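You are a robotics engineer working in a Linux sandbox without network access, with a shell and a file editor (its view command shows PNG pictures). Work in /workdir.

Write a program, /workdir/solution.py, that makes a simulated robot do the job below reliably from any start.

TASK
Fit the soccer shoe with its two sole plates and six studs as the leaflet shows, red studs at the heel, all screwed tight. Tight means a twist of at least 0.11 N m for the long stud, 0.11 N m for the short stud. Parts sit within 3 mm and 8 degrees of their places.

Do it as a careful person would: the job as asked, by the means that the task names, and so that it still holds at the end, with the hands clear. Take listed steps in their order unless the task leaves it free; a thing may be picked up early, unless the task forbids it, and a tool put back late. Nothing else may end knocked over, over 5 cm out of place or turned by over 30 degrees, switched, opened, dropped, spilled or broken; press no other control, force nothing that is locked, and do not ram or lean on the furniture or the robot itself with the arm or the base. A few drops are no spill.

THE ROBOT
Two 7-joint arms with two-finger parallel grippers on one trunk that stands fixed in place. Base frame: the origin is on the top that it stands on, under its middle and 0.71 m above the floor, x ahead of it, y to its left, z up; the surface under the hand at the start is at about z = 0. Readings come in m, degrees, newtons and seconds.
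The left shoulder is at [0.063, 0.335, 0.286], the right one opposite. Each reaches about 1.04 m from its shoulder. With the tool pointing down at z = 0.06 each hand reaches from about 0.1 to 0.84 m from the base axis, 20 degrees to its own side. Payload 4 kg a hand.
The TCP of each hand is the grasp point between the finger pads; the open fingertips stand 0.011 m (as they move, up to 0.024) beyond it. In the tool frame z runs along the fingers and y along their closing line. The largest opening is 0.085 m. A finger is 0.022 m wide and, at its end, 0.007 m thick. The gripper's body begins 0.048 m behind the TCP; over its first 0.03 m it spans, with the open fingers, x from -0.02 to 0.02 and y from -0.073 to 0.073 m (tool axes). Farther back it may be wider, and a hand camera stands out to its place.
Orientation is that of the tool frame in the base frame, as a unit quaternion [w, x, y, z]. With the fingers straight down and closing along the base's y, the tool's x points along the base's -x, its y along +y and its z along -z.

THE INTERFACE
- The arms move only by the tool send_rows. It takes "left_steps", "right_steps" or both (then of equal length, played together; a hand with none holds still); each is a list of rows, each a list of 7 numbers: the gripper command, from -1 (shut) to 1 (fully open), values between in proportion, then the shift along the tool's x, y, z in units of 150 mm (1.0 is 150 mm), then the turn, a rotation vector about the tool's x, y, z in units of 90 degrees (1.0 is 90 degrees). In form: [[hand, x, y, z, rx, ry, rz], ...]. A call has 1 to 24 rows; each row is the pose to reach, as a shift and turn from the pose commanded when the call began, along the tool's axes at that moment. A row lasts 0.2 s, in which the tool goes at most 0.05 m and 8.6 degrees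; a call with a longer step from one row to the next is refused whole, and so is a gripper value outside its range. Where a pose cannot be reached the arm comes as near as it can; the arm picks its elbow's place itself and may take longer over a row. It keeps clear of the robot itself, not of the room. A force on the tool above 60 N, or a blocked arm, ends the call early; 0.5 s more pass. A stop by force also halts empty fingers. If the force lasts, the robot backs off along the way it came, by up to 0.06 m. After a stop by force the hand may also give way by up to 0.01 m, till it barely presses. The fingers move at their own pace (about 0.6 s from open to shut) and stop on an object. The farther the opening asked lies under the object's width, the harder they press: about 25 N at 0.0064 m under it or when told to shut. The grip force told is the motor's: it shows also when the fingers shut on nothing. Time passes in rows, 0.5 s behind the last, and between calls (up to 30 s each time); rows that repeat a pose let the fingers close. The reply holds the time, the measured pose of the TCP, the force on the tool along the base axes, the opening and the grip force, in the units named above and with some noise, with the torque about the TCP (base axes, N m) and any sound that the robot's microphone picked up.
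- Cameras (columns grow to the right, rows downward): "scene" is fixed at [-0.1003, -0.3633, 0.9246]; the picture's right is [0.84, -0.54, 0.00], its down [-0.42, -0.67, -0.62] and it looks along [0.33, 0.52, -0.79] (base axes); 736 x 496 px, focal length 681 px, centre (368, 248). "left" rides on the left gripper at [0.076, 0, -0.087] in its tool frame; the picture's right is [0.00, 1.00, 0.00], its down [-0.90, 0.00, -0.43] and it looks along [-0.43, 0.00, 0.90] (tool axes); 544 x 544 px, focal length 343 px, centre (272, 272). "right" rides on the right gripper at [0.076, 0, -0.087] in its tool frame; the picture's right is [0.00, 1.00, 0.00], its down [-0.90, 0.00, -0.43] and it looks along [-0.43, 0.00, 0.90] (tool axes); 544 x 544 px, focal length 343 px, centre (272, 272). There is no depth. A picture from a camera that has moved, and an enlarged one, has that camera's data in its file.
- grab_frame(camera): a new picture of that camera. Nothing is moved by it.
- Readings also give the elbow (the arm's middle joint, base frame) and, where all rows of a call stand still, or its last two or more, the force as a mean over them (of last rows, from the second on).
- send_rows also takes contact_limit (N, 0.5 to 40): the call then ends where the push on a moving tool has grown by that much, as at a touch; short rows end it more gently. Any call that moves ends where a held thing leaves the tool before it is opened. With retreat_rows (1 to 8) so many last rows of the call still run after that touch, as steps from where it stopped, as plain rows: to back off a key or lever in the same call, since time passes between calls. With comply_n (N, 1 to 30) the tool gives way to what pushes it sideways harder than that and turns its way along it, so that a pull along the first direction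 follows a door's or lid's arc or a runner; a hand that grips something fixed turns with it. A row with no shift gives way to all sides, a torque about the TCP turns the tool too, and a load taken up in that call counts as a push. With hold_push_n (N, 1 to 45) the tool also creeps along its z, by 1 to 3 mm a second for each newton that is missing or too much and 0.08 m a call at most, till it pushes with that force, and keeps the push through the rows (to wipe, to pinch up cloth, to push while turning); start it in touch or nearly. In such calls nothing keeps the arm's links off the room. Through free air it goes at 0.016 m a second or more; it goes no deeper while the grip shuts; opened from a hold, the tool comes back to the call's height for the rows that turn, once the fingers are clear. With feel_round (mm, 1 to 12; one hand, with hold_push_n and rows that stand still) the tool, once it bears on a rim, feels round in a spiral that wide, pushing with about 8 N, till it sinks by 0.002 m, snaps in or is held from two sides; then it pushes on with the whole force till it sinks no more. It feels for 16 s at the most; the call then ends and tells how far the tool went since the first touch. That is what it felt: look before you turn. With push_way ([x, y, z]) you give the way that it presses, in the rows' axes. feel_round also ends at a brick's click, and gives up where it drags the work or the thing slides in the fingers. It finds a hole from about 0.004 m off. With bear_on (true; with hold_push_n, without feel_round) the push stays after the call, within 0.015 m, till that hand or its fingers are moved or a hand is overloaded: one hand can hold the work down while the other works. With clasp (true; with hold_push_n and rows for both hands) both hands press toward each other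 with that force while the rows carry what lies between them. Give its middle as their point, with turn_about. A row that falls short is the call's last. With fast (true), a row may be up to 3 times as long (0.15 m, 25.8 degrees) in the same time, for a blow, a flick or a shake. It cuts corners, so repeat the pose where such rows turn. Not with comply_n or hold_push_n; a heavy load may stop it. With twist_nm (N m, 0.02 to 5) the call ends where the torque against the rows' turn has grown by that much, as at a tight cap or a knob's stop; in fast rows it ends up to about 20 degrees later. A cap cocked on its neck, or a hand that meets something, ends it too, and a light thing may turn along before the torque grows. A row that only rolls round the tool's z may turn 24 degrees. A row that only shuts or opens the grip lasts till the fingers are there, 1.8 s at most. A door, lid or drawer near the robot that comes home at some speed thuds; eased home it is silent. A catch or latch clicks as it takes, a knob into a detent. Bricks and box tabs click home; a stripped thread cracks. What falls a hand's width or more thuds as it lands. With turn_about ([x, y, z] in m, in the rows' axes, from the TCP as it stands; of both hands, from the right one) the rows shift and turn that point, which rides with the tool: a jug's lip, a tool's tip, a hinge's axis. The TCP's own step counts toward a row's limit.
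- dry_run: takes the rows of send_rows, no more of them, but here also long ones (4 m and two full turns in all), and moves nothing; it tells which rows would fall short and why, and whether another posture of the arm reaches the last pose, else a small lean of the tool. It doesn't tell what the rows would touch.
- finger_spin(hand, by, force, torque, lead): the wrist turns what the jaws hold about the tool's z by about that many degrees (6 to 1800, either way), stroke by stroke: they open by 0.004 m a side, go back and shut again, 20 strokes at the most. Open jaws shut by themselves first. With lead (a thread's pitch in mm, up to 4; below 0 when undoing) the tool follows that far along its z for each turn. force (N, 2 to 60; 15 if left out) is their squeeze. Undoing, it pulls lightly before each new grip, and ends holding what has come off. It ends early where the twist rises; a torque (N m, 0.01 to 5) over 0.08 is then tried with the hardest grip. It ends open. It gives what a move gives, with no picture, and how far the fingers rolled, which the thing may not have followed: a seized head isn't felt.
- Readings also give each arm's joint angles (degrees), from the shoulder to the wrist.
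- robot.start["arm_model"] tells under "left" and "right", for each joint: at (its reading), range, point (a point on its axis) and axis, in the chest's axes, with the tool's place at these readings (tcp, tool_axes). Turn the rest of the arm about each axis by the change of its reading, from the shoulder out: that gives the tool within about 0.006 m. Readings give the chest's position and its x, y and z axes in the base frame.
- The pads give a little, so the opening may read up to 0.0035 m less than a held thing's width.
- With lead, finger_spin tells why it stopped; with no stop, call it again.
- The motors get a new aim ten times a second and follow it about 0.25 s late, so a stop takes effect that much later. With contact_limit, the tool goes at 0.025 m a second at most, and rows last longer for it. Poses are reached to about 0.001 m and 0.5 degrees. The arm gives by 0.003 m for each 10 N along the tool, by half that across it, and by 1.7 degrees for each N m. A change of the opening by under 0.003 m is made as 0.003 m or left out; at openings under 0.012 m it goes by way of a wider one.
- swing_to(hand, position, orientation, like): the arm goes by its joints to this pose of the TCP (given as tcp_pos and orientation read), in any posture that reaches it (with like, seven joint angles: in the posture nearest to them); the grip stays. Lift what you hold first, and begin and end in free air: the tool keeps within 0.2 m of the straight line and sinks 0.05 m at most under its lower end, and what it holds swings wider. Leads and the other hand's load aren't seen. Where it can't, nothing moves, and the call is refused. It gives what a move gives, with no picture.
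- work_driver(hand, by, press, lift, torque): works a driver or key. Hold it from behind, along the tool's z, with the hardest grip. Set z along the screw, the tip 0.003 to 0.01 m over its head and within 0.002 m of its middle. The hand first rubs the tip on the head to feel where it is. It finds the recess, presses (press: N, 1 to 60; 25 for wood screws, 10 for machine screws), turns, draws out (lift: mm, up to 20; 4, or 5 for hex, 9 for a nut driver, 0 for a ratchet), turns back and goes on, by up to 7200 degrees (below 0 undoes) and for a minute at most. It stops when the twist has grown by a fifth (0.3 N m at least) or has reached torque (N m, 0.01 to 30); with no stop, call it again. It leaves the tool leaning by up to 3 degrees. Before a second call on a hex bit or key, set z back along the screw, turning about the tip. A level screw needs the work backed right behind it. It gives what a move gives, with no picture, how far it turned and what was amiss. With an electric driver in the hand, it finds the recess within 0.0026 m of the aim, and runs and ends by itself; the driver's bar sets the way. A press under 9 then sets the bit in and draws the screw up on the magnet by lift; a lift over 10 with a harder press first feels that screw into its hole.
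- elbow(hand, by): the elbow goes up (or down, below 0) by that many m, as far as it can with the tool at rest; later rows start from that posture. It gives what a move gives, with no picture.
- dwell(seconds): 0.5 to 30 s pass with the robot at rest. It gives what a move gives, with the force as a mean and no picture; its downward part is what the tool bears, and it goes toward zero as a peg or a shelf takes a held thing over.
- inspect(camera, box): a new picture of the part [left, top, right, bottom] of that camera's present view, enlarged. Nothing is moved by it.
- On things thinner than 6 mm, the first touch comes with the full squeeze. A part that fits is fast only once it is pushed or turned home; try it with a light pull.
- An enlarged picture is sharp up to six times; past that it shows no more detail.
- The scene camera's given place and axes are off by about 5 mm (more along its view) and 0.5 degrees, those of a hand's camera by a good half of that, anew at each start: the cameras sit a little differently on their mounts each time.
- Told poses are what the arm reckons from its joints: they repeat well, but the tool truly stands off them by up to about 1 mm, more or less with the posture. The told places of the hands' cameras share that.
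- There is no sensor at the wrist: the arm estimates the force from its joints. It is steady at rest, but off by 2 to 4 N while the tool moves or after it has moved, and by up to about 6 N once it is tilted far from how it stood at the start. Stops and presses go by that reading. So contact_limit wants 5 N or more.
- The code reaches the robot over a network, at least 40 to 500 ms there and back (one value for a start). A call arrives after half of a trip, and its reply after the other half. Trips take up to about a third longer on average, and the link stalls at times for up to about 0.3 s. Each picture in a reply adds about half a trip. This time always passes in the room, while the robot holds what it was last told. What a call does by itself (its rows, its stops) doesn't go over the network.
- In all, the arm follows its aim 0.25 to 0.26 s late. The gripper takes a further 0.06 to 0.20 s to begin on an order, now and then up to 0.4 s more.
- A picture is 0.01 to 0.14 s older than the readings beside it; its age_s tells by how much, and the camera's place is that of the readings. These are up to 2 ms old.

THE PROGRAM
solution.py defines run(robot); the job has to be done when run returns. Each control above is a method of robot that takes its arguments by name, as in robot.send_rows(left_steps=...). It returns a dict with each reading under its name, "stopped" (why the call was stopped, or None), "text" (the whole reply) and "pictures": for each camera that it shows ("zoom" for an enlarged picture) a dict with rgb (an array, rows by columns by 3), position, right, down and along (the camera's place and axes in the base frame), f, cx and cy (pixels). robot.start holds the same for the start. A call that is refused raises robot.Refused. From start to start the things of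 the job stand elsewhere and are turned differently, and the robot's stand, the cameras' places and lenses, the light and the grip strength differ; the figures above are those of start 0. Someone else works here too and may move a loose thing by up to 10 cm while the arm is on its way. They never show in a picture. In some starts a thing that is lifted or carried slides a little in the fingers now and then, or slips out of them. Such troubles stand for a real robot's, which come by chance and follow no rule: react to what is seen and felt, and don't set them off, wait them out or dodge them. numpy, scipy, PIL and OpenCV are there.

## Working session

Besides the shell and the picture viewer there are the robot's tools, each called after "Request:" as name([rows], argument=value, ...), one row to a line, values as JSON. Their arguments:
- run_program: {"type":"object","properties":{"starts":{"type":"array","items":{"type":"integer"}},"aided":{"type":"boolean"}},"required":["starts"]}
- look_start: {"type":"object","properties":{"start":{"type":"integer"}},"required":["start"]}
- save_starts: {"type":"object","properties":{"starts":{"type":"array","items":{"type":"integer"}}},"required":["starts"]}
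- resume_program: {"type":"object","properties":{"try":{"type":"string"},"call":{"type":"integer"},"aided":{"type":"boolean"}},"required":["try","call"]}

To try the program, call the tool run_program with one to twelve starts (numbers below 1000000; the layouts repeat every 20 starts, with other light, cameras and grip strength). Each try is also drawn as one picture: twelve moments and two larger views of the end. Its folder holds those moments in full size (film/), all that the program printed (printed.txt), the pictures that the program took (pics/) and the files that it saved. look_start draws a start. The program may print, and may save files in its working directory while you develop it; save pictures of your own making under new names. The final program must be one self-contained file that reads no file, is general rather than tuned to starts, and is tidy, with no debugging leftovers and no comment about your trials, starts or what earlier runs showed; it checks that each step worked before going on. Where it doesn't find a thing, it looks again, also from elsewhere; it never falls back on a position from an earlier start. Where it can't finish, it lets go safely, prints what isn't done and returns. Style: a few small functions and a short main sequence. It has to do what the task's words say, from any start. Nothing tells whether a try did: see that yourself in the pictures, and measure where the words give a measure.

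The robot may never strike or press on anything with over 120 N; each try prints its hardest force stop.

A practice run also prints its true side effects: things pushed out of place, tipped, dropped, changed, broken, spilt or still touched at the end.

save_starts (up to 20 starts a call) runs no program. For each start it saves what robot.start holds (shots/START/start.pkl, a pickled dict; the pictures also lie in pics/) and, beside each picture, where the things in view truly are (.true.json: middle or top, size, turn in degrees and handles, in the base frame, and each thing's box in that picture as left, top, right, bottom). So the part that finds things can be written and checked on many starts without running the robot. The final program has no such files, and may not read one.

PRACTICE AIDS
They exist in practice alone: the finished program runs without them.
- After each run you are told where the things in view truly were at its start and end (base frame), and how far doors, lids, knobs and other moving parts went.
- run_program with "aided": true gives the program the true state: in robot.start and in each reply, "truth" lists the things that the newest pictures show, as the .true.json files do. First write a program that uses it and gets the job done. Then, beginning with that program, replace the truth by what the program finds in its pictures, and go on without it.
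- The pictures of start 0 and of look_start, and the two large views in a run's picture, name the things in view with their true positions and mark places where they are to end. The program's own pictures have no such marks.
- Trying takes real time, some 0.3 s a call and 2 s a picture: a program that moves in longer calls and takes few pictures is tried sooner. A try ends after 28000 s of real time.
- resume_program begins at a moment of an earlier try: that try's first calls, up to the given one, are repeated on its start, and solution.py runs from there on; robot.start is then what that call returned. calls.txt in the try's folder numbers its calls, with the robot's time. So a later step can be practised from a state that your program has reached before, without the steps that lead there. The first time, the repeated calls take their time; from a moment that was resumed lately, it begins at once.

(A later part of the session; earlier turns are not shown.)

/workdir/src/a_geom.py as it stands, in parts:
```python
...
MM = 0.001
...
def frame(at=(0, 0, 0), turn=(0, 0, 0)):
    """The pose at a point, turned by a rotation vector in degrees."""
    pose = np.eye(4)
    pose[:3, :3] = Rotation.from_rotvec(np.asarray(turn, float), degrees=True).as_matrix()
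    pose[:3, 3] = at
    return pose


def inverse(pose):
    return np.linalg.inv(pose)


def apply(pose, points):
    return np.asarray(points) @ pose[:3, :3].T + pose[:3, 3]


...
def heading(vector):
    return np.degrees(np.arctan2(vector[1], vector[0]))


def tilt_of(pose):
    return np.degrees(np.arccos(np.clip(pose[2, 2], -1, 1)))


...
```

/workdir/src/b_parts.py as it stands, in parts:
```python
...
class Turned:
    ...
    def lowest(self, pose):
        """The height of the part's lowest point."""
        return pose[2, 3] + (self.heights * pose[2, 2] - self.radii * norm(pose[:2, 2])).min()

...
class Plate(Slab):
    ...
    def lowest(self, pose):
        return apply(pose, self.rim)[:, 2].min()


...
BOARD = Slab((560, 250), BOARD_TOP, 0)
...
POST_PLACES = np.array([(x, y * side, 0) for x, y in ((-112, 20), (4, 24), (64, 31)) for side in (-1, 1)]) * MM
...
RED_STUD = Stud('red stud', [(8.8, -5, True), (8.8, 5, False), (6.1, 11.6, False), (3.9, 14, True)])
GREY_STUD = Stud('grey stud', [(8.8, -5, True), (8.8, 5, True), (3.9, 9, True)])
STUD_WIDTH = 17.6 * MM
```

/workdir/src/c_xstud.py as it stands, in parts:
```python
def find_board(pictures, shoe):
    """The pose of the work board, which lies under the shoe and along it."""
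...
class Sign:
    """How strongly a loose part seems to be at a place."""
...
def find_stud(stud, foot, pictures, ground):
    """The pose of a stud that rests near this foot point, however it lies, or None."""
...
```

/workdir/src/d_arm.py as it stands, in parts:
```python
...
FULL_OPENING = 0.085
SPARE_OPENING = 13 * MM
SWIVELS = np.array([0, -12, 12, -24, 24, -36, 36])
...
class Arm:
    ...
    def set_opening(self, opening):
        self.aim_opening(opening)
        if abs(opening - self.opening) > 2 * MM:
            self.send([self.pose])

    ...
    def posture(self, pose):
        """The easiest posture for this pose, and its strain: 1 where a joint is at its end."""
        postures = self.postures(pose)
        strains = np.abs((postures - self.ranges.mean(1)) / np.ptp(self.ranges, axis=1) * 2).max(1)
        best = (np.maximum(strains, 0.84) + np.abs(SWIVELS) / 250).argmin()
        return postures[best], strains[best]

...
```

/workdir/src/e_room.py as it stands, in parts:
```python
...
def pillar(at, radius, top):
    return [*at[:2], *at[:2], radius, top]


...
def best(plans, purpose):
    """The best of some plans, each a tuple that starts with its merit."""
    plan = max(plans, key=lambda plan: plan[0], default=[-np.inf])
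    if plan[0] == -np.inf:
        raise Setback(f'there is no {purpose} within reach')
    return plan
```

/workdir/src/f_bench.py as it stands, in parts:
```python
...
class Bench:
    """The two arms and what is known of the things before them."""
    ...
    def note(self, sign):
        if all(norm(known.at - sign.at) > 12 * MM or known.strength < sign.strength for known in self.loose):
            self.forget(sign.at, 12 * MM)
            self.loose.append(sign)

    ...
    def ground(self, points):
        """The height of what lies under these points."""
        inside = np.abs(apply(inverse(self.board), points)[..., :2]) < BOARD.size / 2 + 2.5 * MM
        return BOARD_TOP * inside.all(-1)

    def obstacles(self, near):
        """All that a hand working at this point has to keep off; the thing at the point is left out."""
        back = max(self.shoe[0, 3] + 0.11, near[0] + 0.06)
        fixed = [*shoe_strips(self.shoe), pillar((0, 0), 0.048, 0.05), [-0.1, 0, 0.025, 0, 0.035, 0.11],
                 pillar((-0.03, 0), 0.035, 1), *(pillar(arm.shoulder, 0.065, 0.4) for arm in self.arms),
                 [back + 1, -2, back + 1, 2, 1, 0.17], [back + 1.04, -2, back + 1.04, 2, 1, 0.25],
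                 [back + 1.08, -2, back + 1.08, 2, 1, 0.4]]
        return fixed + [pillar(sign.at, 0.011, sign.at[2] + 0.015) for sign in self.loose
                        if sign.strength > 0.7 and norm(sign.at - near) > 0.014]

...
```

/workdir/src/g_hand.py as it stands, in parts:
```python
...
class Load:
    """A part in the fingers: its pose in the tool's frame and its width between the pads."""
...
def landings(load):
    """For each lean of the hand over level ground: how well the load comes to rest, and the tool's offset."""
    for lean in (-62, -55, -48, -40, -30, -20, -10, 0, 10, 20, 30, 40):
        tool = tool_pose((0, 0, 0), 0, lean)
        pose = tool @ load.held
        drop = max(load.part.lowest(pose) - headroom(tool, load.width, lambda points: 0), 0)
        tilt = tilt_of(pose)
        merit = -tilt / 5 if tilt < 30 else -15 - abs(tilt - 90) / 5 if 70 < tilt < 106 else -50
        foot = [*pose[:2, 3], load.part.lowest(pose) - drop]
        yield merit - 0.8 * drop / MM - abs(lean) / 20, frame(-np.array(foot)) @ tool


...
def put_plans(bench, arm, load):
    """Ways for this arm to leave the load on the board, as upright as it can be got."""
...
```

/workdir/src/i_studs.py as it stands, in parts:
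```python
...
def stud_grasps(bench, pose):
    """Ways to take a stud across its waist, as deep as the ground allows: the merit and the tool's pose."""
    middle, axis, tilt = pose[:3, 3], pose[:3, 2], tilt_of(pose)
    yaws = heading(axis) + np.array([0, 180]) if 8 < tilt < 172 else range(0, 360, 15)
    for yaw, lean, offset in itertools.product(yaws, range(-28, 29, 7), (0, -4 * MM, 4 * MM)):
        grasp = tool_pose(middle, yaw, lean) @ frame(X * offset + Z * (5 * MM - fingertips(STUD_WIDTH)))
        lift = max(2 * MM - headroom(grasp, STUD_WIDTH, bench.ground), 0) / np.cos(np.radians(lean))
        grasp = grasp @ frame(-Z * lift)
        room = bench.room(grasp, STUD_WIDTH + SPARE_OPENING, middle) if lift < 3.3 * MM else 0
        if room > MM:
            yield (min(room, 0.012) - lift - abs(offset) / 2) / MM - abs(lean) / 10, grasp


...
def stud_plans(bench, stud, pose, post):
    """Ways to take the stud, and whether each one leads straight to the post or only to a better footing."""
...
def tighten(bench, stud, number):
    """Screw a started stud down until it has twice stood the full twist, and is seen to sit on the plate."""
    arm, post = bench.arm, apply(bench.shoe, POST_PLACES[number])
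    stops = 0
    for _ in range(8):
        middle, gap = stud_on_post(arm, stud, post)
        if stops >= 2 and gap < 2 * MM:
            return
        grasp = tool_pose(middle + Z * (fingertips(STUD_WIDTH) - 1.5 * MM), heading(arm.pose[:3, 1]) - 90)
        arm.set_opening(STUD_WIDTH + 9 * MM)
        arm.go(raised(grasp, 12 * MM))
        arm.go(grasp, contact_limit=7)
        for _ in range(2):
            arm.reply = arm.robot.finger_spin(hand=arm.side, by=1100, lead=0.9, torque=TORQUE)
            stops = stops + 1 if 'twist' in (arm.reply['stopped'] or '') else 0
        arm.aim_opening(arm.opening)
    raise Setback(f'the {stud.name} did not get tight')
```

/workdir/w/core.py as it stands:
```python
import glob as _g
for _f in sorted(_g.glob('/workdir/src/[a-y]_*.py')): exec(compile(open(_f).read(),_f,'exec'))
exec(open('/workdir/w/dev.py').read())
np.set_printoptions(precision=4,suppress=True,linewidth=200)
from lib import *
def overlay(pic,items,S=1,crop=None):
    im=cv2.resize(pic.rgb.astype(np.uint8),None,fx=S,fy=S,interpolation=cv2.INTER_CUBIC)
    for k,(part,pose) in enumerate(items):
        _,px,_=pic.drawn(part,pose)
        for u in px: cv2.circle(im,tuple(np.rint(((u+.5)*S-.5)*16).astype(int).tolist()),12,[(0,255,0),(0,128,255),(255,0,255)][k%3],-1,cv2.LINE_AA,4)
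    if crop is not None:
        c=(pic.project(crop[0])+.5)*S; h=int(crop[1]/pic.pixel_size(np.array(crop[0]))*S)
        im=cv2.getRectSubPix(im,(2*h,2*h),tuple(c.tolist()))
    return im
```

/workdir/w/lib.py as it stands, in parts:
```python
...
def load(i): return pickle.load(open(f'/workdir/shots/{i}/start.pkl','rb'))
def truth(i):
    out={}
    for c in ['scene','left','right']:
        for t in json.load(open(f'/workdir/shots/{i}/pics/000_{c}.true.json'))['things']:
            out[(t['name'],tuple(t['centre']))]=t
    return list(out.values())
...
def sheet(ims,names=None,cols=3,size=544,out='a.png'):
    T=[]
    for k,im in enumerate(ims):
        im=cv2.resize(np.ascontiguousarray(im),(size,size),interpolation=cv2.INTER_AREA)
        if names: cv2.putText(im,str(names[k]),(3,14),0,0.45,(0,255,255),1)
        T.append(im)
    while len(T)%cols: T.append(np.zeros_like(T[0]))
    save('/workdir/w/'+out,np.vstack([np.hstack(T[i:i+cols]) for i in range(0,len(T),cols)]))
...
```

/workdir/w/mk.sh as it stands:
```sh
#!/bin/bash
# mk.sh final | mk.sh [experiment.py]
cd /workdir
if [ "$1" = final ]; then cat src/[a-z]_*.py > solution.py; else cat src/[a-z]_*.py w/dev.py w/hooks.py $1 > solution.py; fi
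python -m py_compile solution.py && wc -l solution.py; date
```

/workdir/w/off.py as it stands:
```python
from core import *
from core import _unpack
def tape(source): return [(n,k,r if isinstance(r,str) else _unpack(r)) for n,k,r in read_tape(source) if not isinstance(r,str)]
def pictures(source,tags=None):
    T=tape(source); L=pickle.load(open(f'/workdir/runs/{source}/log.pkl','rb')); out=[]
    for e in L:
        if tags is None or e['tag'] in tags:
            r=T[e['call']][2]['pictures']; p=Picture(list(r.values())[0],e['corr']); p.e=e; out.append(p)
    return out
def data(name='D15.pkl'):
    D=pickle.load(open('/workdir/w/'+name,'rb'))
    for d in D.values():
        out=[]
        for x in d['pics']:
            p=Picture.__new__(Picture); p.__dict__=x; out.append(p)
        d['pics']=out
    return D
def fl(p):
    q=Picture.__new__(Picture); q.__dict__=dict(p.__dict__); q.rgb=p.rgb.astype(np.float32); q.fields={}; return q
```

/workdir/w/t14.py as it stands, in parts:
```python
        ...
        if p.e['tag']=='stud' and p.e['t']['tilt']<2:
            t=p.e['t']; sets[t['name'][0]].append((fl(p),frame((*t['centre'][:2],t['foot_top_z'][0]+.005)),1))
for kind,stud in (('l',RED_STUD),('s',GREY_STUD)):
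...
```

```bash
cd /workdir && wc -l src/*.py && sed -i "s#src/\[a-y\]_#src/[a-z]_#" w/core.py && cat > w/t15.py <<'EOF'
from off import *
import time,sys
class R:
    Refused=KeyError
def mock(s):
    r=R(); r.start=load(s); b=Bench(r); T=truth(s)
    return b,T
D=data()
for s in map(int,sys.argv[1:]):
    b,T=mock(s); d=D[s]
    P=[fl(p) for p in d['pics'] if p.e['tag']=='tile'][:8]; b.shoe=P[0].e['shoe']; b.board=find_board(P,b.shoe)
    for t in d['studs']: b.note(Sign(2,RED_STUD if t['name'][0]=='l' else GREY_STUD,np.array([*t['centre'][:2],0.01])))
    for k in range(6):
        P=[fl(p) for p in d['pics'] if p.e['tag']=='stud' and p.e['k']==k]
        if len(P)<2: continue
        t=P[0].e['t']; stud=RED_STUD if t['name'][0]=='l' else GREY_STUD; at=P[0].e['at']
        pose=find_stud(stud,at*[1,1,0]+Z*b.ground(at),P,b.ground)
        t0=time.time(); post=apply(b.shoe,POST_PLACES[0 if stud is RED_STUD else 4])
        try:
            m,arm,grasp,ready=best(stud_plans(b,stud,pose,post),'x'); held=inverse(grasp)@pose
            print(s,k,stud.name,t['tilt'],t['foot_top_z'][0],(pose[:3,3]*1000).round(1),'%.1f'%m,arm.side,ready,'lean %.0f'%np.degrees(np.arctan2(-grasp[2,0],-grasp[2,2])),(held[:3,3]*1000).round(1),'slant %.0f'%(180-tilt_of(held)),'%.1fs'%(time.time()-t0),flush=True)
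            if not ready:
                t0=time.time(); m,tool=best(put_plans(b,arm,Load(stud,held,STUD_WIDTH)),'y')
                print('     put %.1f'%m,(tool[:3,3]*1000).round(),'yaw %.0f lean %.0f'%(heading(tool[:3,1])-90,np.degrees(np.arctan2(-tool[2,0],-tool[2,2]))),'tilt %.0f drop %.1f'%(tilt_of(tool@held),stud.lowest(tool@held)*1000-6),arm.posture(tool)[0].round(),'%.1fs'%(time.time()-t0))
        except Setback as e: print(s,k,e)
EOF
cd w; (OMP_NUM_THREADS=1 python t15.py 1 5 8 11 > o0.txt 2>&1 & OMP_NUM_THREADS=1 python t15.py 2 13 15 17 > o1.txt 2>&1; wait; cat o0.txt o1.txt)
```

```text
   73 src/a_geom.py
  118 src/b_parts.py
  168 src/c_vision.py
   82 src/c_wfind.py
   68 src/c_xstud.py
  203 src/d_arm.py
   59 src/e_room.py
  133 src/f_bench.py
  113 src/g_hand.py
   63 src/h_plates.py
  137 src/i_studs.py
   29 src/z_main.py
 1246 total
1 0 grey stud 0 0.006 [178.1 -40.1  11.1] 109.0 left True lean 0 [ 0.   0.  21.1] slant 0 1.2s
1 1 red stud 0 0.0 [141.   38.    5.1] 106.0 left True lean 0 [ 0.   0.  21.1] slant 0 1.0s
1 2 grey stud 0 0.006 [232.   69.9  11. ] 99.0 right True lean 0 [-4.   0.  21.1] slant 0 0.3s
1 3 grey stud 27 -0.001 [171.1 157.7   8.4] 101.6 right True lean 28 [ 4.   0.  20.6] slant 1 0.1s
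1 5 grey stud 0 0.006 [184.1 285.7  11.1] 104.5 right True lean 0 [ 0.  0. 21.] slant 1 0.4s
5 0 grey stud 0 0.0 [ 159.6 -188.7    5. ] 109.4 left True lean 0 [ 0.   0.  21.1] slant 0 0.2s
5 1 red stud 0 0.0 [110.8 -56.9   5. ] 109.1 left True lean 0 [-0.   0.  21.1] slant 0 0.5s
5 2 grey stud 0 0.006 [177.3 -23.   11.1] 109.1 left True lean 0 [ 0.   0.  21.1] slant 1 1.2s
5 3 grey stud 180 0.0 [150.8  76.5   9.1] -11.8 left False lean 21 [ 0.  -0.  20.8] slant 159 2.1s
     put -18.0 [221. 256.  27.] yaw 60 lean -62 tilt 97 drop 2.0 [-55.  70. -36. 125.   2.  46. 140.] 0.7s
5 4 red stud 0 0.006 [231.4  90.   11. ] 106.7 left True lean 0 [ 0.   0.  21.1] slant 0 0.5s
5 5 grey stud 0 0.006 [197.5 117.2  11. ] 106.4 right True lean 0 [ 0.   0.  21.1] slant 0 0.9s
8 0 grey stud 0 0.006 [ 201.9 -181.7   11. ] 109.6 left True lean 0 [ 0.   0.  21.1] slant 0 0.9s
8 1 grey stud 0 0.006 [229.7 -66.6  11. ] 104.3 left True lean 0 [-4.   0.  21.1] slant 0 0.3s
8 2 red stud 112 -0.007 [158.3 -16.7  10. ] -4.6 left False lean -7 [ 0.   0.  19.1] slant 119 0.2s
     put -13.3 [ 249. -235.   33.] yaw 30 lean -20 tilt 99 drop 0.0 [ 62.  55.  -0.  75. -26.  52. 104.] 0.6s
8 3 grey stud 0 0.006 [194.5  20.5  11. ] 108.6 left True lean 0 [-0.   0.  21.1] slant 0 0.9s
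8 4 red stud 0 0.006 [246.6  77.6  11. ] 97.3 left True lean 0 [-4.   0.  21.1] slant 0 0.3s
8 5 grey stud 0 0.006 [209.3 142.8  11. ] 106.3 right True lean 0 [ 0.  -0.  21.1] slant 0 0.6s
11 0 grey stud 0 0.006 [ 178.1 -113.3   11. ] 109.3 left True lean 0 [ 0.  -0.  21.1] slant 0 0.7s
11 1 red stud 0 0.006 [169.4  -4.1  11.1] 108.3 left True lean 0 [-0.  -0.  21.1] slant 0 1.1s
11 2 grey stud 26 -0.002 [164.9  49.1   8.3] 94.0 left True lean -21 [-4.   0.  20.9] slant 4 0.1s
11 3 grey stud 0 0.006 [218.   85.8  11. ] 106.8 left True lean 0 [ 0.  -0.  21.1] slant 0 0.7s
11 4 red stud 0 0.006 [182.8 139.8  11. ] 106.4 right True lean 0 [-0.  -0.  21.1] slant 0 0.9s
11 5 grey stud 0 0.006 [185.6 191.6  11. ] 106.1 right True lean 0 [-0.   0.  21.1] slant 0 0.8s
2 0 red stud 90 -0.003 [ 160.1 -152.5    9. ] 3.9 left False lean 7 [-4.   0.  19.1] slant 80 0.1s
     put -5.2 [331. 253.  29.] yaw 90 lean -55 tilt 25 drop 0.3 [-61.  65. -39. 129. -22.  27. 144.] 0.6s
2 1 grey stud 0 0.006 [215.4 -89.3  11. ] 109.6 left True lean 0 [ 0.   0.  21.1] slant 0 0.6s
2 2 grey stud 0 0.006 [182.3 -33.3  11. ] 109.3 left True lean 0 [ 0.   0.  21.1] slant 0 1.1s
2 3 grey stud 0 0.006 [231.4  29.7  11. ] 108.8 left True lean 0 [ 0.   0.  21.1] slant 0 0.4s
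2 4 red stud 0 0.0 [162.3 131.6   5. ] 106.4 right True lean 0 [ 0.   0.  21.1] slant 0 0.1s
2 5 grey stud 0 0.006 [189.4 188.7  11. ] 106.5 right True lean 0 [ 0.  -0.  21.1] slant 0 0.8s
13 0 grey stud 0 0.006 [193.  -24.3  11. ] 108.6 left True lean 0 [ 0.  -0.  21.1] slant 0 1.1s
13 1 there is no x within reach
13 2 there is no x within reach
13 3 grey stud 0 0.006 [221.2 221.   11. ] 106.7 right True lean 0 [-0.   0.  21.1] slant 0 0.5s
13 4 red stud 0 0.006 [244.9 274.8  11. ] 99.8 right True lean 0 [-4.   0.  21.1] slant 0 0.3s
13 5 grey stud 0 0.006 [180.7 336.9  11.1] 3.5 right False lean 7 [ 0.   0.  22.4] slant 6 0.3s
     put 0.7 [208. 150.  34.] yaw 0 lean 10 tilt 4 drop -0.0 [79. 45. -0. 97. 16. 38. 88.] 0.8s
15 1 red stud 0 0.006 [ 191.4 -123.4   11. ] 104.2 left True lean 0 [-4.   0.  21.1] slant 0 0.3s
15 2 grey stud 0 0.006 [143.8 -54.2  11. ] 109.4 left True lean 0 [ 0.   0.  21.1] slant 0 0.8s
15 3 grey stud 0 0.006 [186.   16.7  11. ] 105.8 left True lean 0 [-4.  -0.  21.1] slant 0 0.3s
15 4 red stud 26 -0.001 [119.5  68.5   8.3] 1.4 right False lean -14 [-4.   0.  21.9] slant 11 0.0s
     put 1.0 [274. 245.  32.] yaw -30 lean 10 tilt 1 drop -0.0 [75. 58. -0. 65. 11. 60. 69.] 0.5s
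15 5 grey stud 0 0.006 [192.6 187.9  11. ] 106.1 right True lean 0 [ 0.   0.  21.1] slant 0 0.6s
17 0 grey stud 0 0.006 [ 220.1 -126.5   11. ] 109.3 left True lean 0 [-0.   0.  21.1] slant 0 0.5s
17 1 red stud 0 0.006 [232.3 -90.3  11. ] 101.7 left True lean 0 [-4.   0.  21.1] slant 0 0.3s
17 2 grey stud 0 0.006 [178.4 -64.4  11. ] 109.4 left True lean 0 [-0.  -0.  21.1] slant 0 1.1s
17 3 grey stud 0 0.006 [184.2  18.8  11. ] 108.7 left True lean 0 [ 0.   0.  21.1] slant 0 1.1s
17 4 red stud 23 -0.001 [168.8  95.3   8.1] 100.8 right True lean 21 [ 4.   0.  21.1] slant 2 0.1s
17 5 grey stud 0 0.006 [205.4 202.9  11. ] 106.5 right True lean 0 [-0.   0.  21.1] slant 0 0.7s
```

```bash
cd /workdir/w && cat > t16.py <<'EOF'
exec(open('t15.py').read().split("for s in map")[0])
s=13
b,T=mock(s); d=D[s]
P=[fl(p) for p in d['pics'] if p.e['tag']=='tile'][:8]; b.shoe=P[0].e['shoe']; b.board=find_board(P,b.shoe)
print(b.shoe[:3,3],heading(b.shoe[:3,0]),b.board[:3,3],heading(b.board[:3,0]))
for t in d['studs']: b.note(Sign(2,RED_STUD if t['name'][0]=='l' else GREY_STUD,np.array([*t['centre'][:2],0.01]))); print(t['name'],t['centre'],t['tilt'])
I=[]
for k in (1,2):
    P=[fl(p) for p in d['pics'] if p.e['tag']=='stud' and p.e['k']==k]
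    t=P[0].e['t']; stud=RED_STUD if t['name'][0]=='l' else GREY_STUD; at=P[0].e['at']
    pose=find_stud(stud,at*[1,1,0]+Z*b.ground(at),P,b.ground); print(pose[:3,3],pose[:3,2],apply(inverse(b.board),pose[:3,3]),apply(inverse(b.shoe),pose[:3,3]))
    I+=[overlay(p,[(stud,pose),(BOARD,b.board)]) for p in P]
    G=list(stud_grasps(b,pose)); print(len(G))
    for m,g in sorted(G,key=lambda g:-g[0])[:6]: print(round(m,1),heading(g[:3,1])-90,[(a.posture(g)[0].round(),round(a.posture(g)[1],2)) for a in b.arms])
sheet(I,None,4,380)
EOF
python t16.py
```

```text
[0.3421 0.15   0.1561] -90.05088555714617 [ 0.3016  0.1504 -0.    ] -89.94191046515051
long stud [0.245, 0.275, 0.016] 0
long stud [0.164, 0.05, 0.008] 90
short stud [0.181, 0.337, 0.013] 0
short stud [0.221, 0.221, 0.013] 0
short stud [0.162, 0.089, 0.007] 0
short stud [0.193, -0.024, 0.013] 0
[0.1686 0.0498 0.0088] [-0.9968  0.0793  0.006 ] [ 0.1005 -0.133   0.0088] [ 0.1004 -0.1734 -0.1473]
0
[0.1617 0.0888 0.0051] [0.0095 0.0016 1.    ] [ 0.0614 -0.1399  0.0051] [ 0.0613 -0.1803 -0.151 ]
0
```

View /workdir/w/a.png

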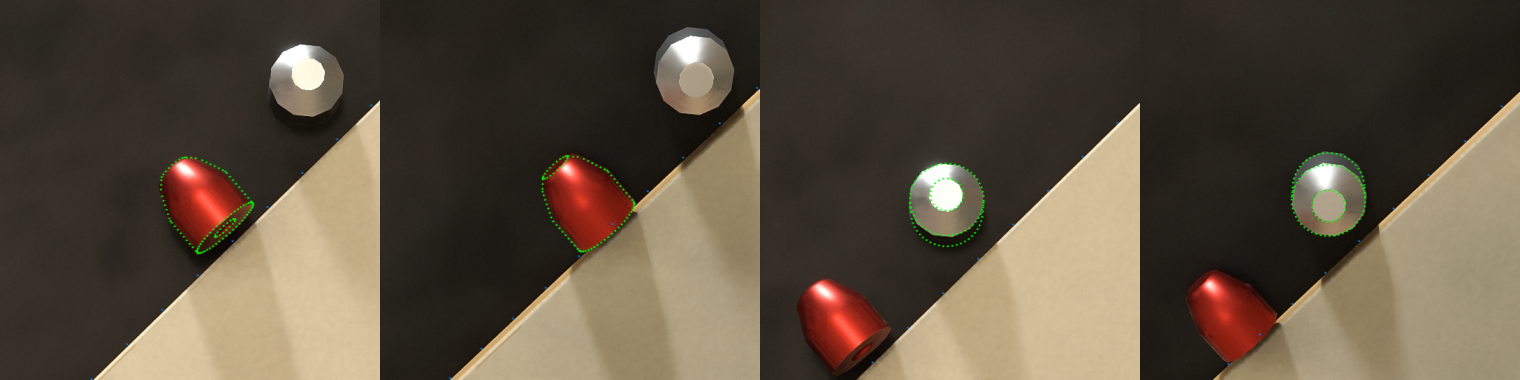

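```bash
cd /workdir && python - <<'EOF'
def sub(p,*pairs):
    p='/workdir/src/'+p; s=open(p).read()
    for a,b in pairs:
        assert a in s,(p,a); s=s.replace(a,b)
    open(p,'w').write(s)
sub('d_arm.py',('SPARE_OPENING = 13 * MM','SPARE_OPENING = 10 * MM'))
sub('f_bench.py',('pillar(sign.at, 0.011,','pillar(sign.at, 8 * MM,'))
sub('i_studs.py',('(0, -4 * MM, 4 * MM)):','(0, -3.5, 3.5, -6.5, 6.5)):'),
 ('frame(X * offset + Z','frame(X * offset * MM + Z'),
 ('''yield (min(room, 0.012) - lift - abs(offset) / 2) / MM - abs(lean) / 10, grasp''','''yield -max(14 - room / MM, 0) ** 2 / 16 - lift / MM - offset ** 2 / 7 - abs(lean) / 10, grasp'''),
 ('range(-28, 29, 7)','range(-30, 31, 5) if 8 < tilt < 172 else range(-24, 25, 8)'),
 ('arm.set_opening(STUD_WIDTH + 9 * MM)','arm.set_opening(STUD_WIDTH + SPARE_OPENING)'))
sub('i_studs.py',('''    yaws = heading(axis) + np.array([0, 180]) if 8 < tilt < 172 else range(0, 360, 15)
    for yaw, lean, offset in itertools.product(yaws, range(-30, 31, 5) if 8 < tilt < 172 else range(-24, 25, 8), (0''','''    if 8 < tilt < 172:
        yaws, leans = heading(axis) + np.array([0, 180]), range(-30, 31, 5)
    else:
        yaws, leans = range(0, 360, 15), range(-24, 25, 8)
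    for yaw, lean, offset in itertools.product(yaws, leans, (0'''))
sub('g_hand.py',('abs(tilt - 90) / 5','abs(tilt - 90) / 3'))
EOF
cd w; (OMP_NUM_THREADS=1 python t15.py 1 10 8 11 > o0.txt 2>&1 & OMP_NUM_THREADS=1 python t15.py 12 13 15 7 > o1.txt 2>&1; wait; cat o0.txt o1.txt | grep -v "True lean 0 \[.0. ")
```

```text
1 2 grey stud 0 0.006 [232.   69.9  11. ] 88.8 right True lean 0 [-3.5  0.  21.1] slant 0 0.4s
1 3 grey stud 27 -0.001 [171.1 157.7   8.4] 89.7 right True lean 25 [ 0.   0.  22.2] slant 2 0.2s
10 4 red stud 90 -0.003 [166.3 160.2   8.8] -12.9 right False lean 15 [-3.5  0.  21.3] slant 75 0.2s
     put -6.5 [268. 328.  29.] yaw -120 lean -55 tilt 20 drop 0.1 [ 80.  58.  -0. 105. -26. -39.   9.] 0.7s
8 1 grey stud 0 0.006 [229.7 -66.6  11. ] 93.6 left True lean 0 [-3.5  0.  21.1] slant 0 0.5s
8 2 red stud 112 -0.007 [158.3 -16.7  10. ] -17.2 left False lean 0 [ 0.   0.  19.1] slant 112 0.3s
     put -11.4 [ 267. -198.   33.] yaw 0 lean 20 tilt 92 drop 0.0 [80. 51. -0. 86. 29. 44. 79.] 0.6s
8 4 red stud 0 0.006 [246.6  77.6  11. ] 86.6 left True lean 0 [-3.5  0.  21.1] slant 0 0.4s
11 2 grey stud 26 -0.002 [164.9  49.1   8.3] 85.0 left True lean -20 [-3.5 -0.  21.2] slant 5 0.1s
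12 1 red stud 90 -0.003 [111.3  17.9   8.8] -17.0 left False lean -10 [ 0.   0.  19.1] slant 100 0.2s
     put -10.6 [ 165. -137.   34.] yaw 30 lean -10 tilt 90 drop 0.0 [ 72.  42.  -0. 103. -18.  34.  93.] 0.7s
12 3 grey stud 0 0.0 [116.4 141.9   5. ] 92.8 right True lean 0 [-3.5  0.  21.1] slant 0 0.2s
13 1 red stud 90 -0.003 [168.6  49.8   8.8] -21.3 right False lean 15 [-3.5  0.  21.3] slant 75 0.2s
     put -7.0 [ 279. -101.   31.] yaw -60 lean -48 tilt 27 drop -0.0 [-24.  60. -42. 128. -20.  23. 133.] 0.6s
13 4 red stud 0 0.006 [244.9 274.8  11. ] 89.4 right True lean 0 [-3.5  0.  21.1] slant 0 0.5s
13 5 grey stud 0 0.006 [180.7 336.9  11.1] -10.5 right False lean 8 [ 3.5  0.  22.1] slant 7 0.4s
     put 1.0 [211. 150.  34.] yaw 0 lean 10 tilt 3 drop -0.0 [79. 45. -0. 97. 16. 38. 88.] 0.7s
15 1 red stud 0 0.006 [ 191.4 -123.4   11. ] 93.5 left True lean 0 [-3.5  0.  21.1] slant 0 0.4s
15 3 grey stud 0 0.006 [186.   16.7  11. ] 94.2 left True lean 0 [-3.5 -0.  21.1] slant 0 0.5s
15 4 red stud 26 -0.001 [119.5  68.5   8.3] -10.9 right False lean -15 [-3.5 -0.  21.9] slant 10 0.1s
     put 1.2 [274. 244.  32.] yaw -30 lean 10 tilt 0 drop -0.0 [75. 58. -0. 65. 11. 60. 69.] 0.6s
7 2 red stud 0 0.0 [87.1 31.1  5.1] -11.1 left False lean -8 [-3.5 -0.  22.1] slant 8 0.4s
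     put 4.2 [ 242. -139.   34.] yaw 30 lean -10 tilt 2 drop 0.0 [ 63.  45.  -0.  96. -16.  39.  99.] 0.7s
```

```bash
cd /workdir && w/mk.sh
```

```text
1371 solution.py
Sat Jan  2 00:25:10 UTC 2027
```

Request:
run_program(starts=[0,13], aided=true)

```text
start 0: the program ran to its end; ended at 2782 s after 485 calls; force stops 0; side effects: none; picture: runs/016_start0/film.png
truly, at the start (base frame, m): heel plate middle [0.353, 0.33, 0.013], turned -14.0 degrees; clamped soccer shoe middle [0.342, 0.1, 0.086], turned -90.0 degrees; forefoot plate middle [0.305, -0.126, 0.013], turned -81.0 degrees; long stud middle [0.194, 0.204, 0.016], turned -115.0 degrees; long stud middle [0.125, -0.017, 0.01], turned 16.0 degrees; short stud middle [0.241, 0.239, 0.013], turned 10.0 degrees; short stud middle [0.179, 0.133, 0.013], turned -53.0 degrees; short stud middle [0.161, 0.063, 0.007], turned 4.0 degrees; short stud middle [0.221, -0.083, 0.013], turned -177.0 degrees; front short carton flap middle [0.525, -0.171, 0.145], turned to -0.0 degrees (shut 0.0, open 160.0); stud leaflet middle [0.561, 0.347, 0.264], turned -89.0 degrees; left long carton flap middle [0.678, -0.097, 0.15], turned to 0.0 degrees (shut 0.0, open 160.0); cream work board middle [0.302, 0.1, 0.003], turned -90.0 degrees; packing tape middle [0.681, -0.163, 0.147], its own corners [[0.457, -0.138, 0.106], [0.461, -0.21, 0.106], [0.905, -0.189, 0.106], [0.901, -0.117, 0.106]], 90% lying open; Tempo Run packing slip middle [0.693, -0.163, 0.126], its own corners [[0.556, -0.274, 0.126], [0.835, -0.267, 0.127], [0.83, -0.051, 0.127], [0.551, -0.059, 0.126]], 100% lying open; right long carton flap middle [0.684, -0.23, 0.15], turned to 0.0 degrees (shut 0.0, open 160.0)
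truly, at the end (base frame, m): heel plate middle [0.349, 0.199, 0.163], turned -90.0 degrees; clamped soccer shoe middle [0.35, 0.102, 0.086], turned -90.0 degrees; forefoot plate middle [0.35, 0.068, 0.163], turned -90.0 degrees; long stud middle [0.33, 0.214, 0.169], turned -27.0 degrees; long stud middle [0.37, 0.214, 0.169], turned 161.0 degrees; short stud middle [0.246, 0.238, 0.013], turned 11.0 degrees; short stud middle [0.374, 0.098, 0.167], turned 118.0 degrees; short stud middle [0.326, 0.098, 0.167], turned -83.0 degrees; short stud middle [0.319, 0.038, 0.167], turned -125.0 degrees; stud leaflet middle [0.561, 0.347, 0.264], turned -89.0 degrees; red t-shirt middle [0.224, 0.779, 0.04], its own corners (two of the hem, then the upper outer ends) [[0.305, 0.734, 0.006], [0.137, 0.709, 0.016], [0.16, 0.766, 0.005], [0.26, 0.779, 0.005]], the middle of its top edge [0.137, 0.839, 0.01], 19% lying open; shoe box lid middle [0.627, 0.337, 0.125], turned to -0.0 degrees (shut 0.0, open 165.0)
truly, parts that move: front short carton flap turns from 0 (shut) to 160 (open) degrees: -0 at the start, -0 to -0 on the way, -0 at the end; left long carton flap turns from 0 (shut) to 160 (open) degrees: 0 at the start, 0 to 0 on the way, 0 at the end; right long carton flap turns from 0 (shut) to 160 (open) degrees: 0 at the start, 0 to 0 on the way, 0 at the end; shoe box lid turns from 0 (shut) to 165 (open) degrees: -0 at the start, -0 to -0 on the way, -0 at the end
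tighten r p=[308.2  35.4 190.4] F=[0.0, 2.3, 3.3] w=28.1 q7=-110.1  
#443 [2470.2] spin [310.2  36.1 191.7] [0.9, 0.9, 1.9] 38.0 2 the twist at the wrist rose to the torque asked for 
#444 [2489.5] spin [309.8  36.9 197.9] [-1.5, 2.3, 2.2] 67.0 2 the grip shut on nothing 
#446 stud_on_post grey stud ag=0.70 [309.8  38.4 162.7] tilt 1 d=[-1.3  2.5 -1.9] turn=[-0.2  0.5 -0. ]
#449 [2495.3] tighten r p=[310.   38.9 184.4] F=[-0.9, 1.3, 3.6] w=28.1 q7=-170.2  
#450 [2559.3] spin [309.4  38.3 184.7] [0.3, 1.8, 3.0] 482.0 5 the twist at the wrist rose to the torque asked for 
#451 [2623.4] spin [309.6  36.9 184.8] [-1.5, 1.2, 1.8] 297.0 7 None 
#453 stud_on_post grey stud ag=0.91 [309.1  35.7 167.9] tilt 1 d=[-2.  -0.2  3.4] turn=[-0.9 -0.5  0. ]
#455 [2627.8] tighten r p=[309.2  36.  190.1] F=[-1.9, 0.9, 2.5] w=26.6 q7=-89.5  
#456 [2642.3] spin [309.5  36.9 191.7] [-0.6, 1.4, 1.1] 45.0 2 the twist at the wrist rose to the torque asked for 
#457 [2666.7] spin [309.6  37.5 197.9] [0.3, 2.4, 1.9] 66.0 3 the grip shut on nothing 
#459 stud_on_post grey stud ag=0.71 [309.1  38.2 164.1] tilt 0 d=[-2.   2.3 -0.5] turn=[-0.1  0.1 -0. ]
#462 [2672.9] tighten r p=[309.6  38.  186.9] F=[0.3, 1.0, 3.2] w=28.1 q7=-154.2  
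#463 [2735.8] spin [308.2  38.  187.8] [0.4, 1.0, 1.7] 380.0 7 None 
#464 [2752.2] spin [299.2  38.  184. ] [-0.6, 2.0, 3.4] 0.0 0 the grip shut on nothing 
#465 [2753.3] stud_on_post r p=[299.3  38.1 208.9] F=[-0.9, 1.3, 0.6] w=0.0 q7=-15.3 stopped in row 2 (right hand): the held thing left the tool; the commanded pose is now the measured one 
#466 stud_on_post grey stud ag=0.19 [310.8  30.  173.7] tilt 0 d=[-0.4 -6.   9.1] turn=[-0.1 -0.1 -0. ]
Setback: the grey stud is not on its post
#470 stud_on_post grey stud ag=0.21 [311.5  42.  161.7] tilt 0 d=[ 0.4  6.1 -2.9] turn=[ 0.3 -0.1  0. ]
Setback: the grey stud is not on its post
#474 stud_on_post grey stud ag=0.20 [311.5  42.  161.7] tilt 0 d=[ 0.4  6.1 -2.9] turn=[ 0.5  0.  -0. ]
Setback: the grey stud is not on its post
#478 stud_on_post grey stud ag=0.19 [311.5  42.  161.5] tilt 0 d=[ 0.4  6.1 -3. ] turn=[ 0.4 -0.1 -0. ]
Setback: the grey stud is not on its post
#482 stud_on_post grey stud ag=0.15 [311.5  42.  162. ] tilt 0 d=[ 0.4  6.  -2.6] turn=[ 0.  0. -0.]
Setback: the grey stud is not on its post
#484 ==== [2774.4] tighten ['grey stud', 4] False
#485 ==== [2781.7] <lambda> [] True
Not done: tightening the grey stud on post 5, starting the grey stud on post 6, tightening the grey stud on post 6

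start 13: the program ran to its end; ended at 1761 s after 430 calls; force stops 0; side effects: none; picture: runs/016_start13/film.png
truly, at the start (base frame, m): heel plate middle [0.388, 0.377, 0.013], turned 111.0 degrees; clamped soccer shoe middle [0.342, 0.15, 0.086], turned -90.0 degrees; forefoot plate middle [0.337, -0.062, 0.013], turned -90.0 degrees; long stud middle [0.245, 0.275, 0.016], turned 78.0 degrees; long stud middle [0.164, 0.05, 0.008], turned -95.0 degrees; short stud middle [0.181, 0.337, 0.013], turned -37.0 degrees; short stud middle [0.221, 0.221, 0.013], turned -109.0 degrees; short stud middle [0.162, 0.089, 0.007], turned 84.0 degrees; short stud middle [0.193, -0.024, 0.013], turned -24.0 degrees; front short carton flap middle [0.525, -0.121, 0.145], turned to -0.0 degrees (shut 0.0, open 160.0); stud leaflet middle [0.586, 0.399, 0.264], turned -93.0 degrees; left long carton flap middle [0.678, -0.047, 0.15], turned to 0.0 degrees (shut 0.0, open 160.0); cream work board middle [0.302, 0.15, 0.003], turned -90.0 degrees; packing tape middle [0.681, -0.113, 0.147], its own corners [[0.457, -0.088, 0.106], [0.461, -0.16, 0.106], [0.905, -0.139, 0.106], [0.901, -0.067, 0.106]], 90% lying open; Tempo Run packing slip middle [0.693, -0.113, 0.126], its own corners [[0.556, -0.224, 0.126], [0.835, -0.217, 0.127], [0.83, -0.001, 0.127], [0.551, -0.008, 0.126]], 100% lying open; right long carton flap middle [0.684, -0.18, 0.15], turned to 0.0 degrees (shut 0.0, open 160.0)
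truly, at the end (base frame, m): heel plate middle [0.342, 0.249, 0.163], turned -91.0 degrees; clamped soccer shoe middle [0.342, 0.151, 0.086], turned -90.0 degrees; forefoot plate middle [0.342, 0.118, 0.163], turned -90.0 degrees; long stud middle [0.322, 0.263, 0.169], turned 141.0 degrees; long stud middle [0.362, 0.263, 0.169], turned 1.0 degrees; short stud middle [0.366, 0.147, 0.167], turned 145.0 degrees; short stud middle [0.373, 0.087, 0.167], turned -33.0 degrees; short stud middle [0.318, 0.147, 0.167], turned 78.0 degrees; short stud middle [0.311, 0.087, 0.167], turned 30.0 degrees; stud leaflet middle [0.586, 0.399, 0.264], turned -93.0 degrees; shoe box lid middle [0.651, 0.384, 0.125], turned to -0.0 degrees (shut 0.0, open 165.0); red t-shirt middle [0.223, 0.829, 0.04], its own corners (two of the hem, then the upper outer ends) [[0.305, 0.784, 0.006], [0.137, 0.76, 0.016], [0.16, 0.816, 0.005], [0.26, 0.829, 0.005]], the middle of its top edge [0.137, 0.889, 0.01], 19% lying open
truly, parts that move: front short carton flap turns from 0 (shut) to 160 (open) degrees: -0 at the start, -0 to -0 on the way, -0 at the end; left long carton flap turns from 0 (shut) to 160 (open) degrees: 0 at the start, 0 to 0 on the way, 0 at the end; right long carton flap turns from 0 (shut) to 160 (open) degrees: 0 at the start, 0 to 0 on the way, 0 at the end; shoe box lid turns from 0 (shut) to 165 (open) degrees: -0 at the start, -0 to -0 on the way, -0 at the end
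[-0.1, -0.5, -0.2] 2.0 2 the twist at the wrist rose to the torque asked for 
#383 stud_on_post grey stud ag=1.00 [311.2  86.5 164.6] tilt 0 d=[ 0.2  0.4 -0.4] turn=[0.2 0.3 0. ]
#383 ==== [1516.2] tighten ['grey stud', 4] True
#392 find_stud grey stud ag=0.98 [221.  221.2  15.5] tilt 0 
#392 LOCATED grey stud [221.5 221.1  11.1] tilt 0 ('short stud', [0.221, 0.221, 0.013], 0)
#392 plan grip on the grey stud 97.0 ['right', True] [221.5 221.1  32.1] yaw -90 lean 0
#397 pick grey stud ag=0.95 [221.3 221.1  11.1] tilt 0 d=[-0.3 -0.   0. ] turn=[ 0.1  0.  -0. ]
#399 [1543.1] pick r p=[221.5 221.   32. ] F=[-0.5, -0.8, -1.4] w=27.6 q7=15.1  
#407 check_load grey stud ag=0.84 [372.3  85.5 197.5] tilt 0 d=[ 0.1 -0.2  0. ] turn=[ 0. -0.  0.]  ev 35/14 held [-0.  -0.2 21.2]
#407 aim_at_post post ag=0.86 [373.   86.3 155.9] tilt 0 d=[0.  0.4 0. ]
#408 [1557.5] catch_thread r p=[373.1  85.8 195.8] F=[-0.1, 0.0, 0.1] w=16.8 q7=128.9  
#409 [1559.8] catch_thread r p=[372.8  86.9 191.4] F=[-0.2, -0.3, 0.2] w=16.8 q7=129.3 stopped in row 6 (right hand): the force on the tool changed by as much as was asked; the commanded pose now l 
#410 [1565.5] catch_thread r p=[373.8  86.4 190.6] F=[-1.3, -2.6, 6.1] w=16.4 q7=-41.6  
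#411 [1567.9] catch_thread r p=[373.4  86.3 190.4] F=[0.7, 0.0, 6.4] w=16.4 q7=-98.6  
#412 [1570.0] catch_thread r p=[373.3  86.4 190.5] F=[2.7, 1.7, -3.9] w=16.4 q7=-98.8  
#413 [1570.9] catch_thread r p=[373.3  86.3 190.5] F=[2.1, 1.3, -1.8] w=16.4 q7=-98.8  
#414 ==== [1572.0] start_stud ['grey stud', 5] True
#416 stud_on_post grey stud ag=0.95 [373.1  86.1 170. ] tilt 0 d=[0.1 0.2 5. ] turn=[-0.3  0.3 -0. ]
#418 [1575.6] tighten r p=[372.8  86.1 192.6] F=[-0.7, -0.8, 0.0] w=28.0 q7=-98.8  
#419 [1646.9] spin [373.8  86.7 190.2] [-0.8, -0.9, 0.7] 970.0 6 None 
#420 [1716.8] spin [373.2  86.3 187.2] [-1.2, -0.1, -1.5] 900.0 6 None 
#422 stud_on_post grey stud ag=0.97 [372.8  86.4 165.9] tilt 0 d=[-0.2  0.5  0.9] turn=[ 0.1  0.2 -0. ]
#424 [1720.4] tighten r p=[373.1  86.7 188.4] F=[-0.3, 0.2, -1.3] w=25.9 q7=-173.2  
#425 [1743.0] spin [372.6  85.8 188.1] [-0.5, -0.4, -0.1] 45.0 2 the twist at the wrist rose to the torque asked for 
#426 [1753.8] spin [372.4  85.8 187.9] [0.0, -1.3, -0.4] 2.0 2 the twist at the wrist rose to the torque asked for 
#428 stud_on_post grey stud ag=0.98 [372.9  86.5 164.4] tilt 0 d=[-0.1  0.6 -0.6] turn=[-0.2  0.1 -0. ]
#428 ==== [1754.9] tighten ['grey stud', 5] True
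#430 ==== [1761.0] <lambda> [] True
The shoe is fitted.
```

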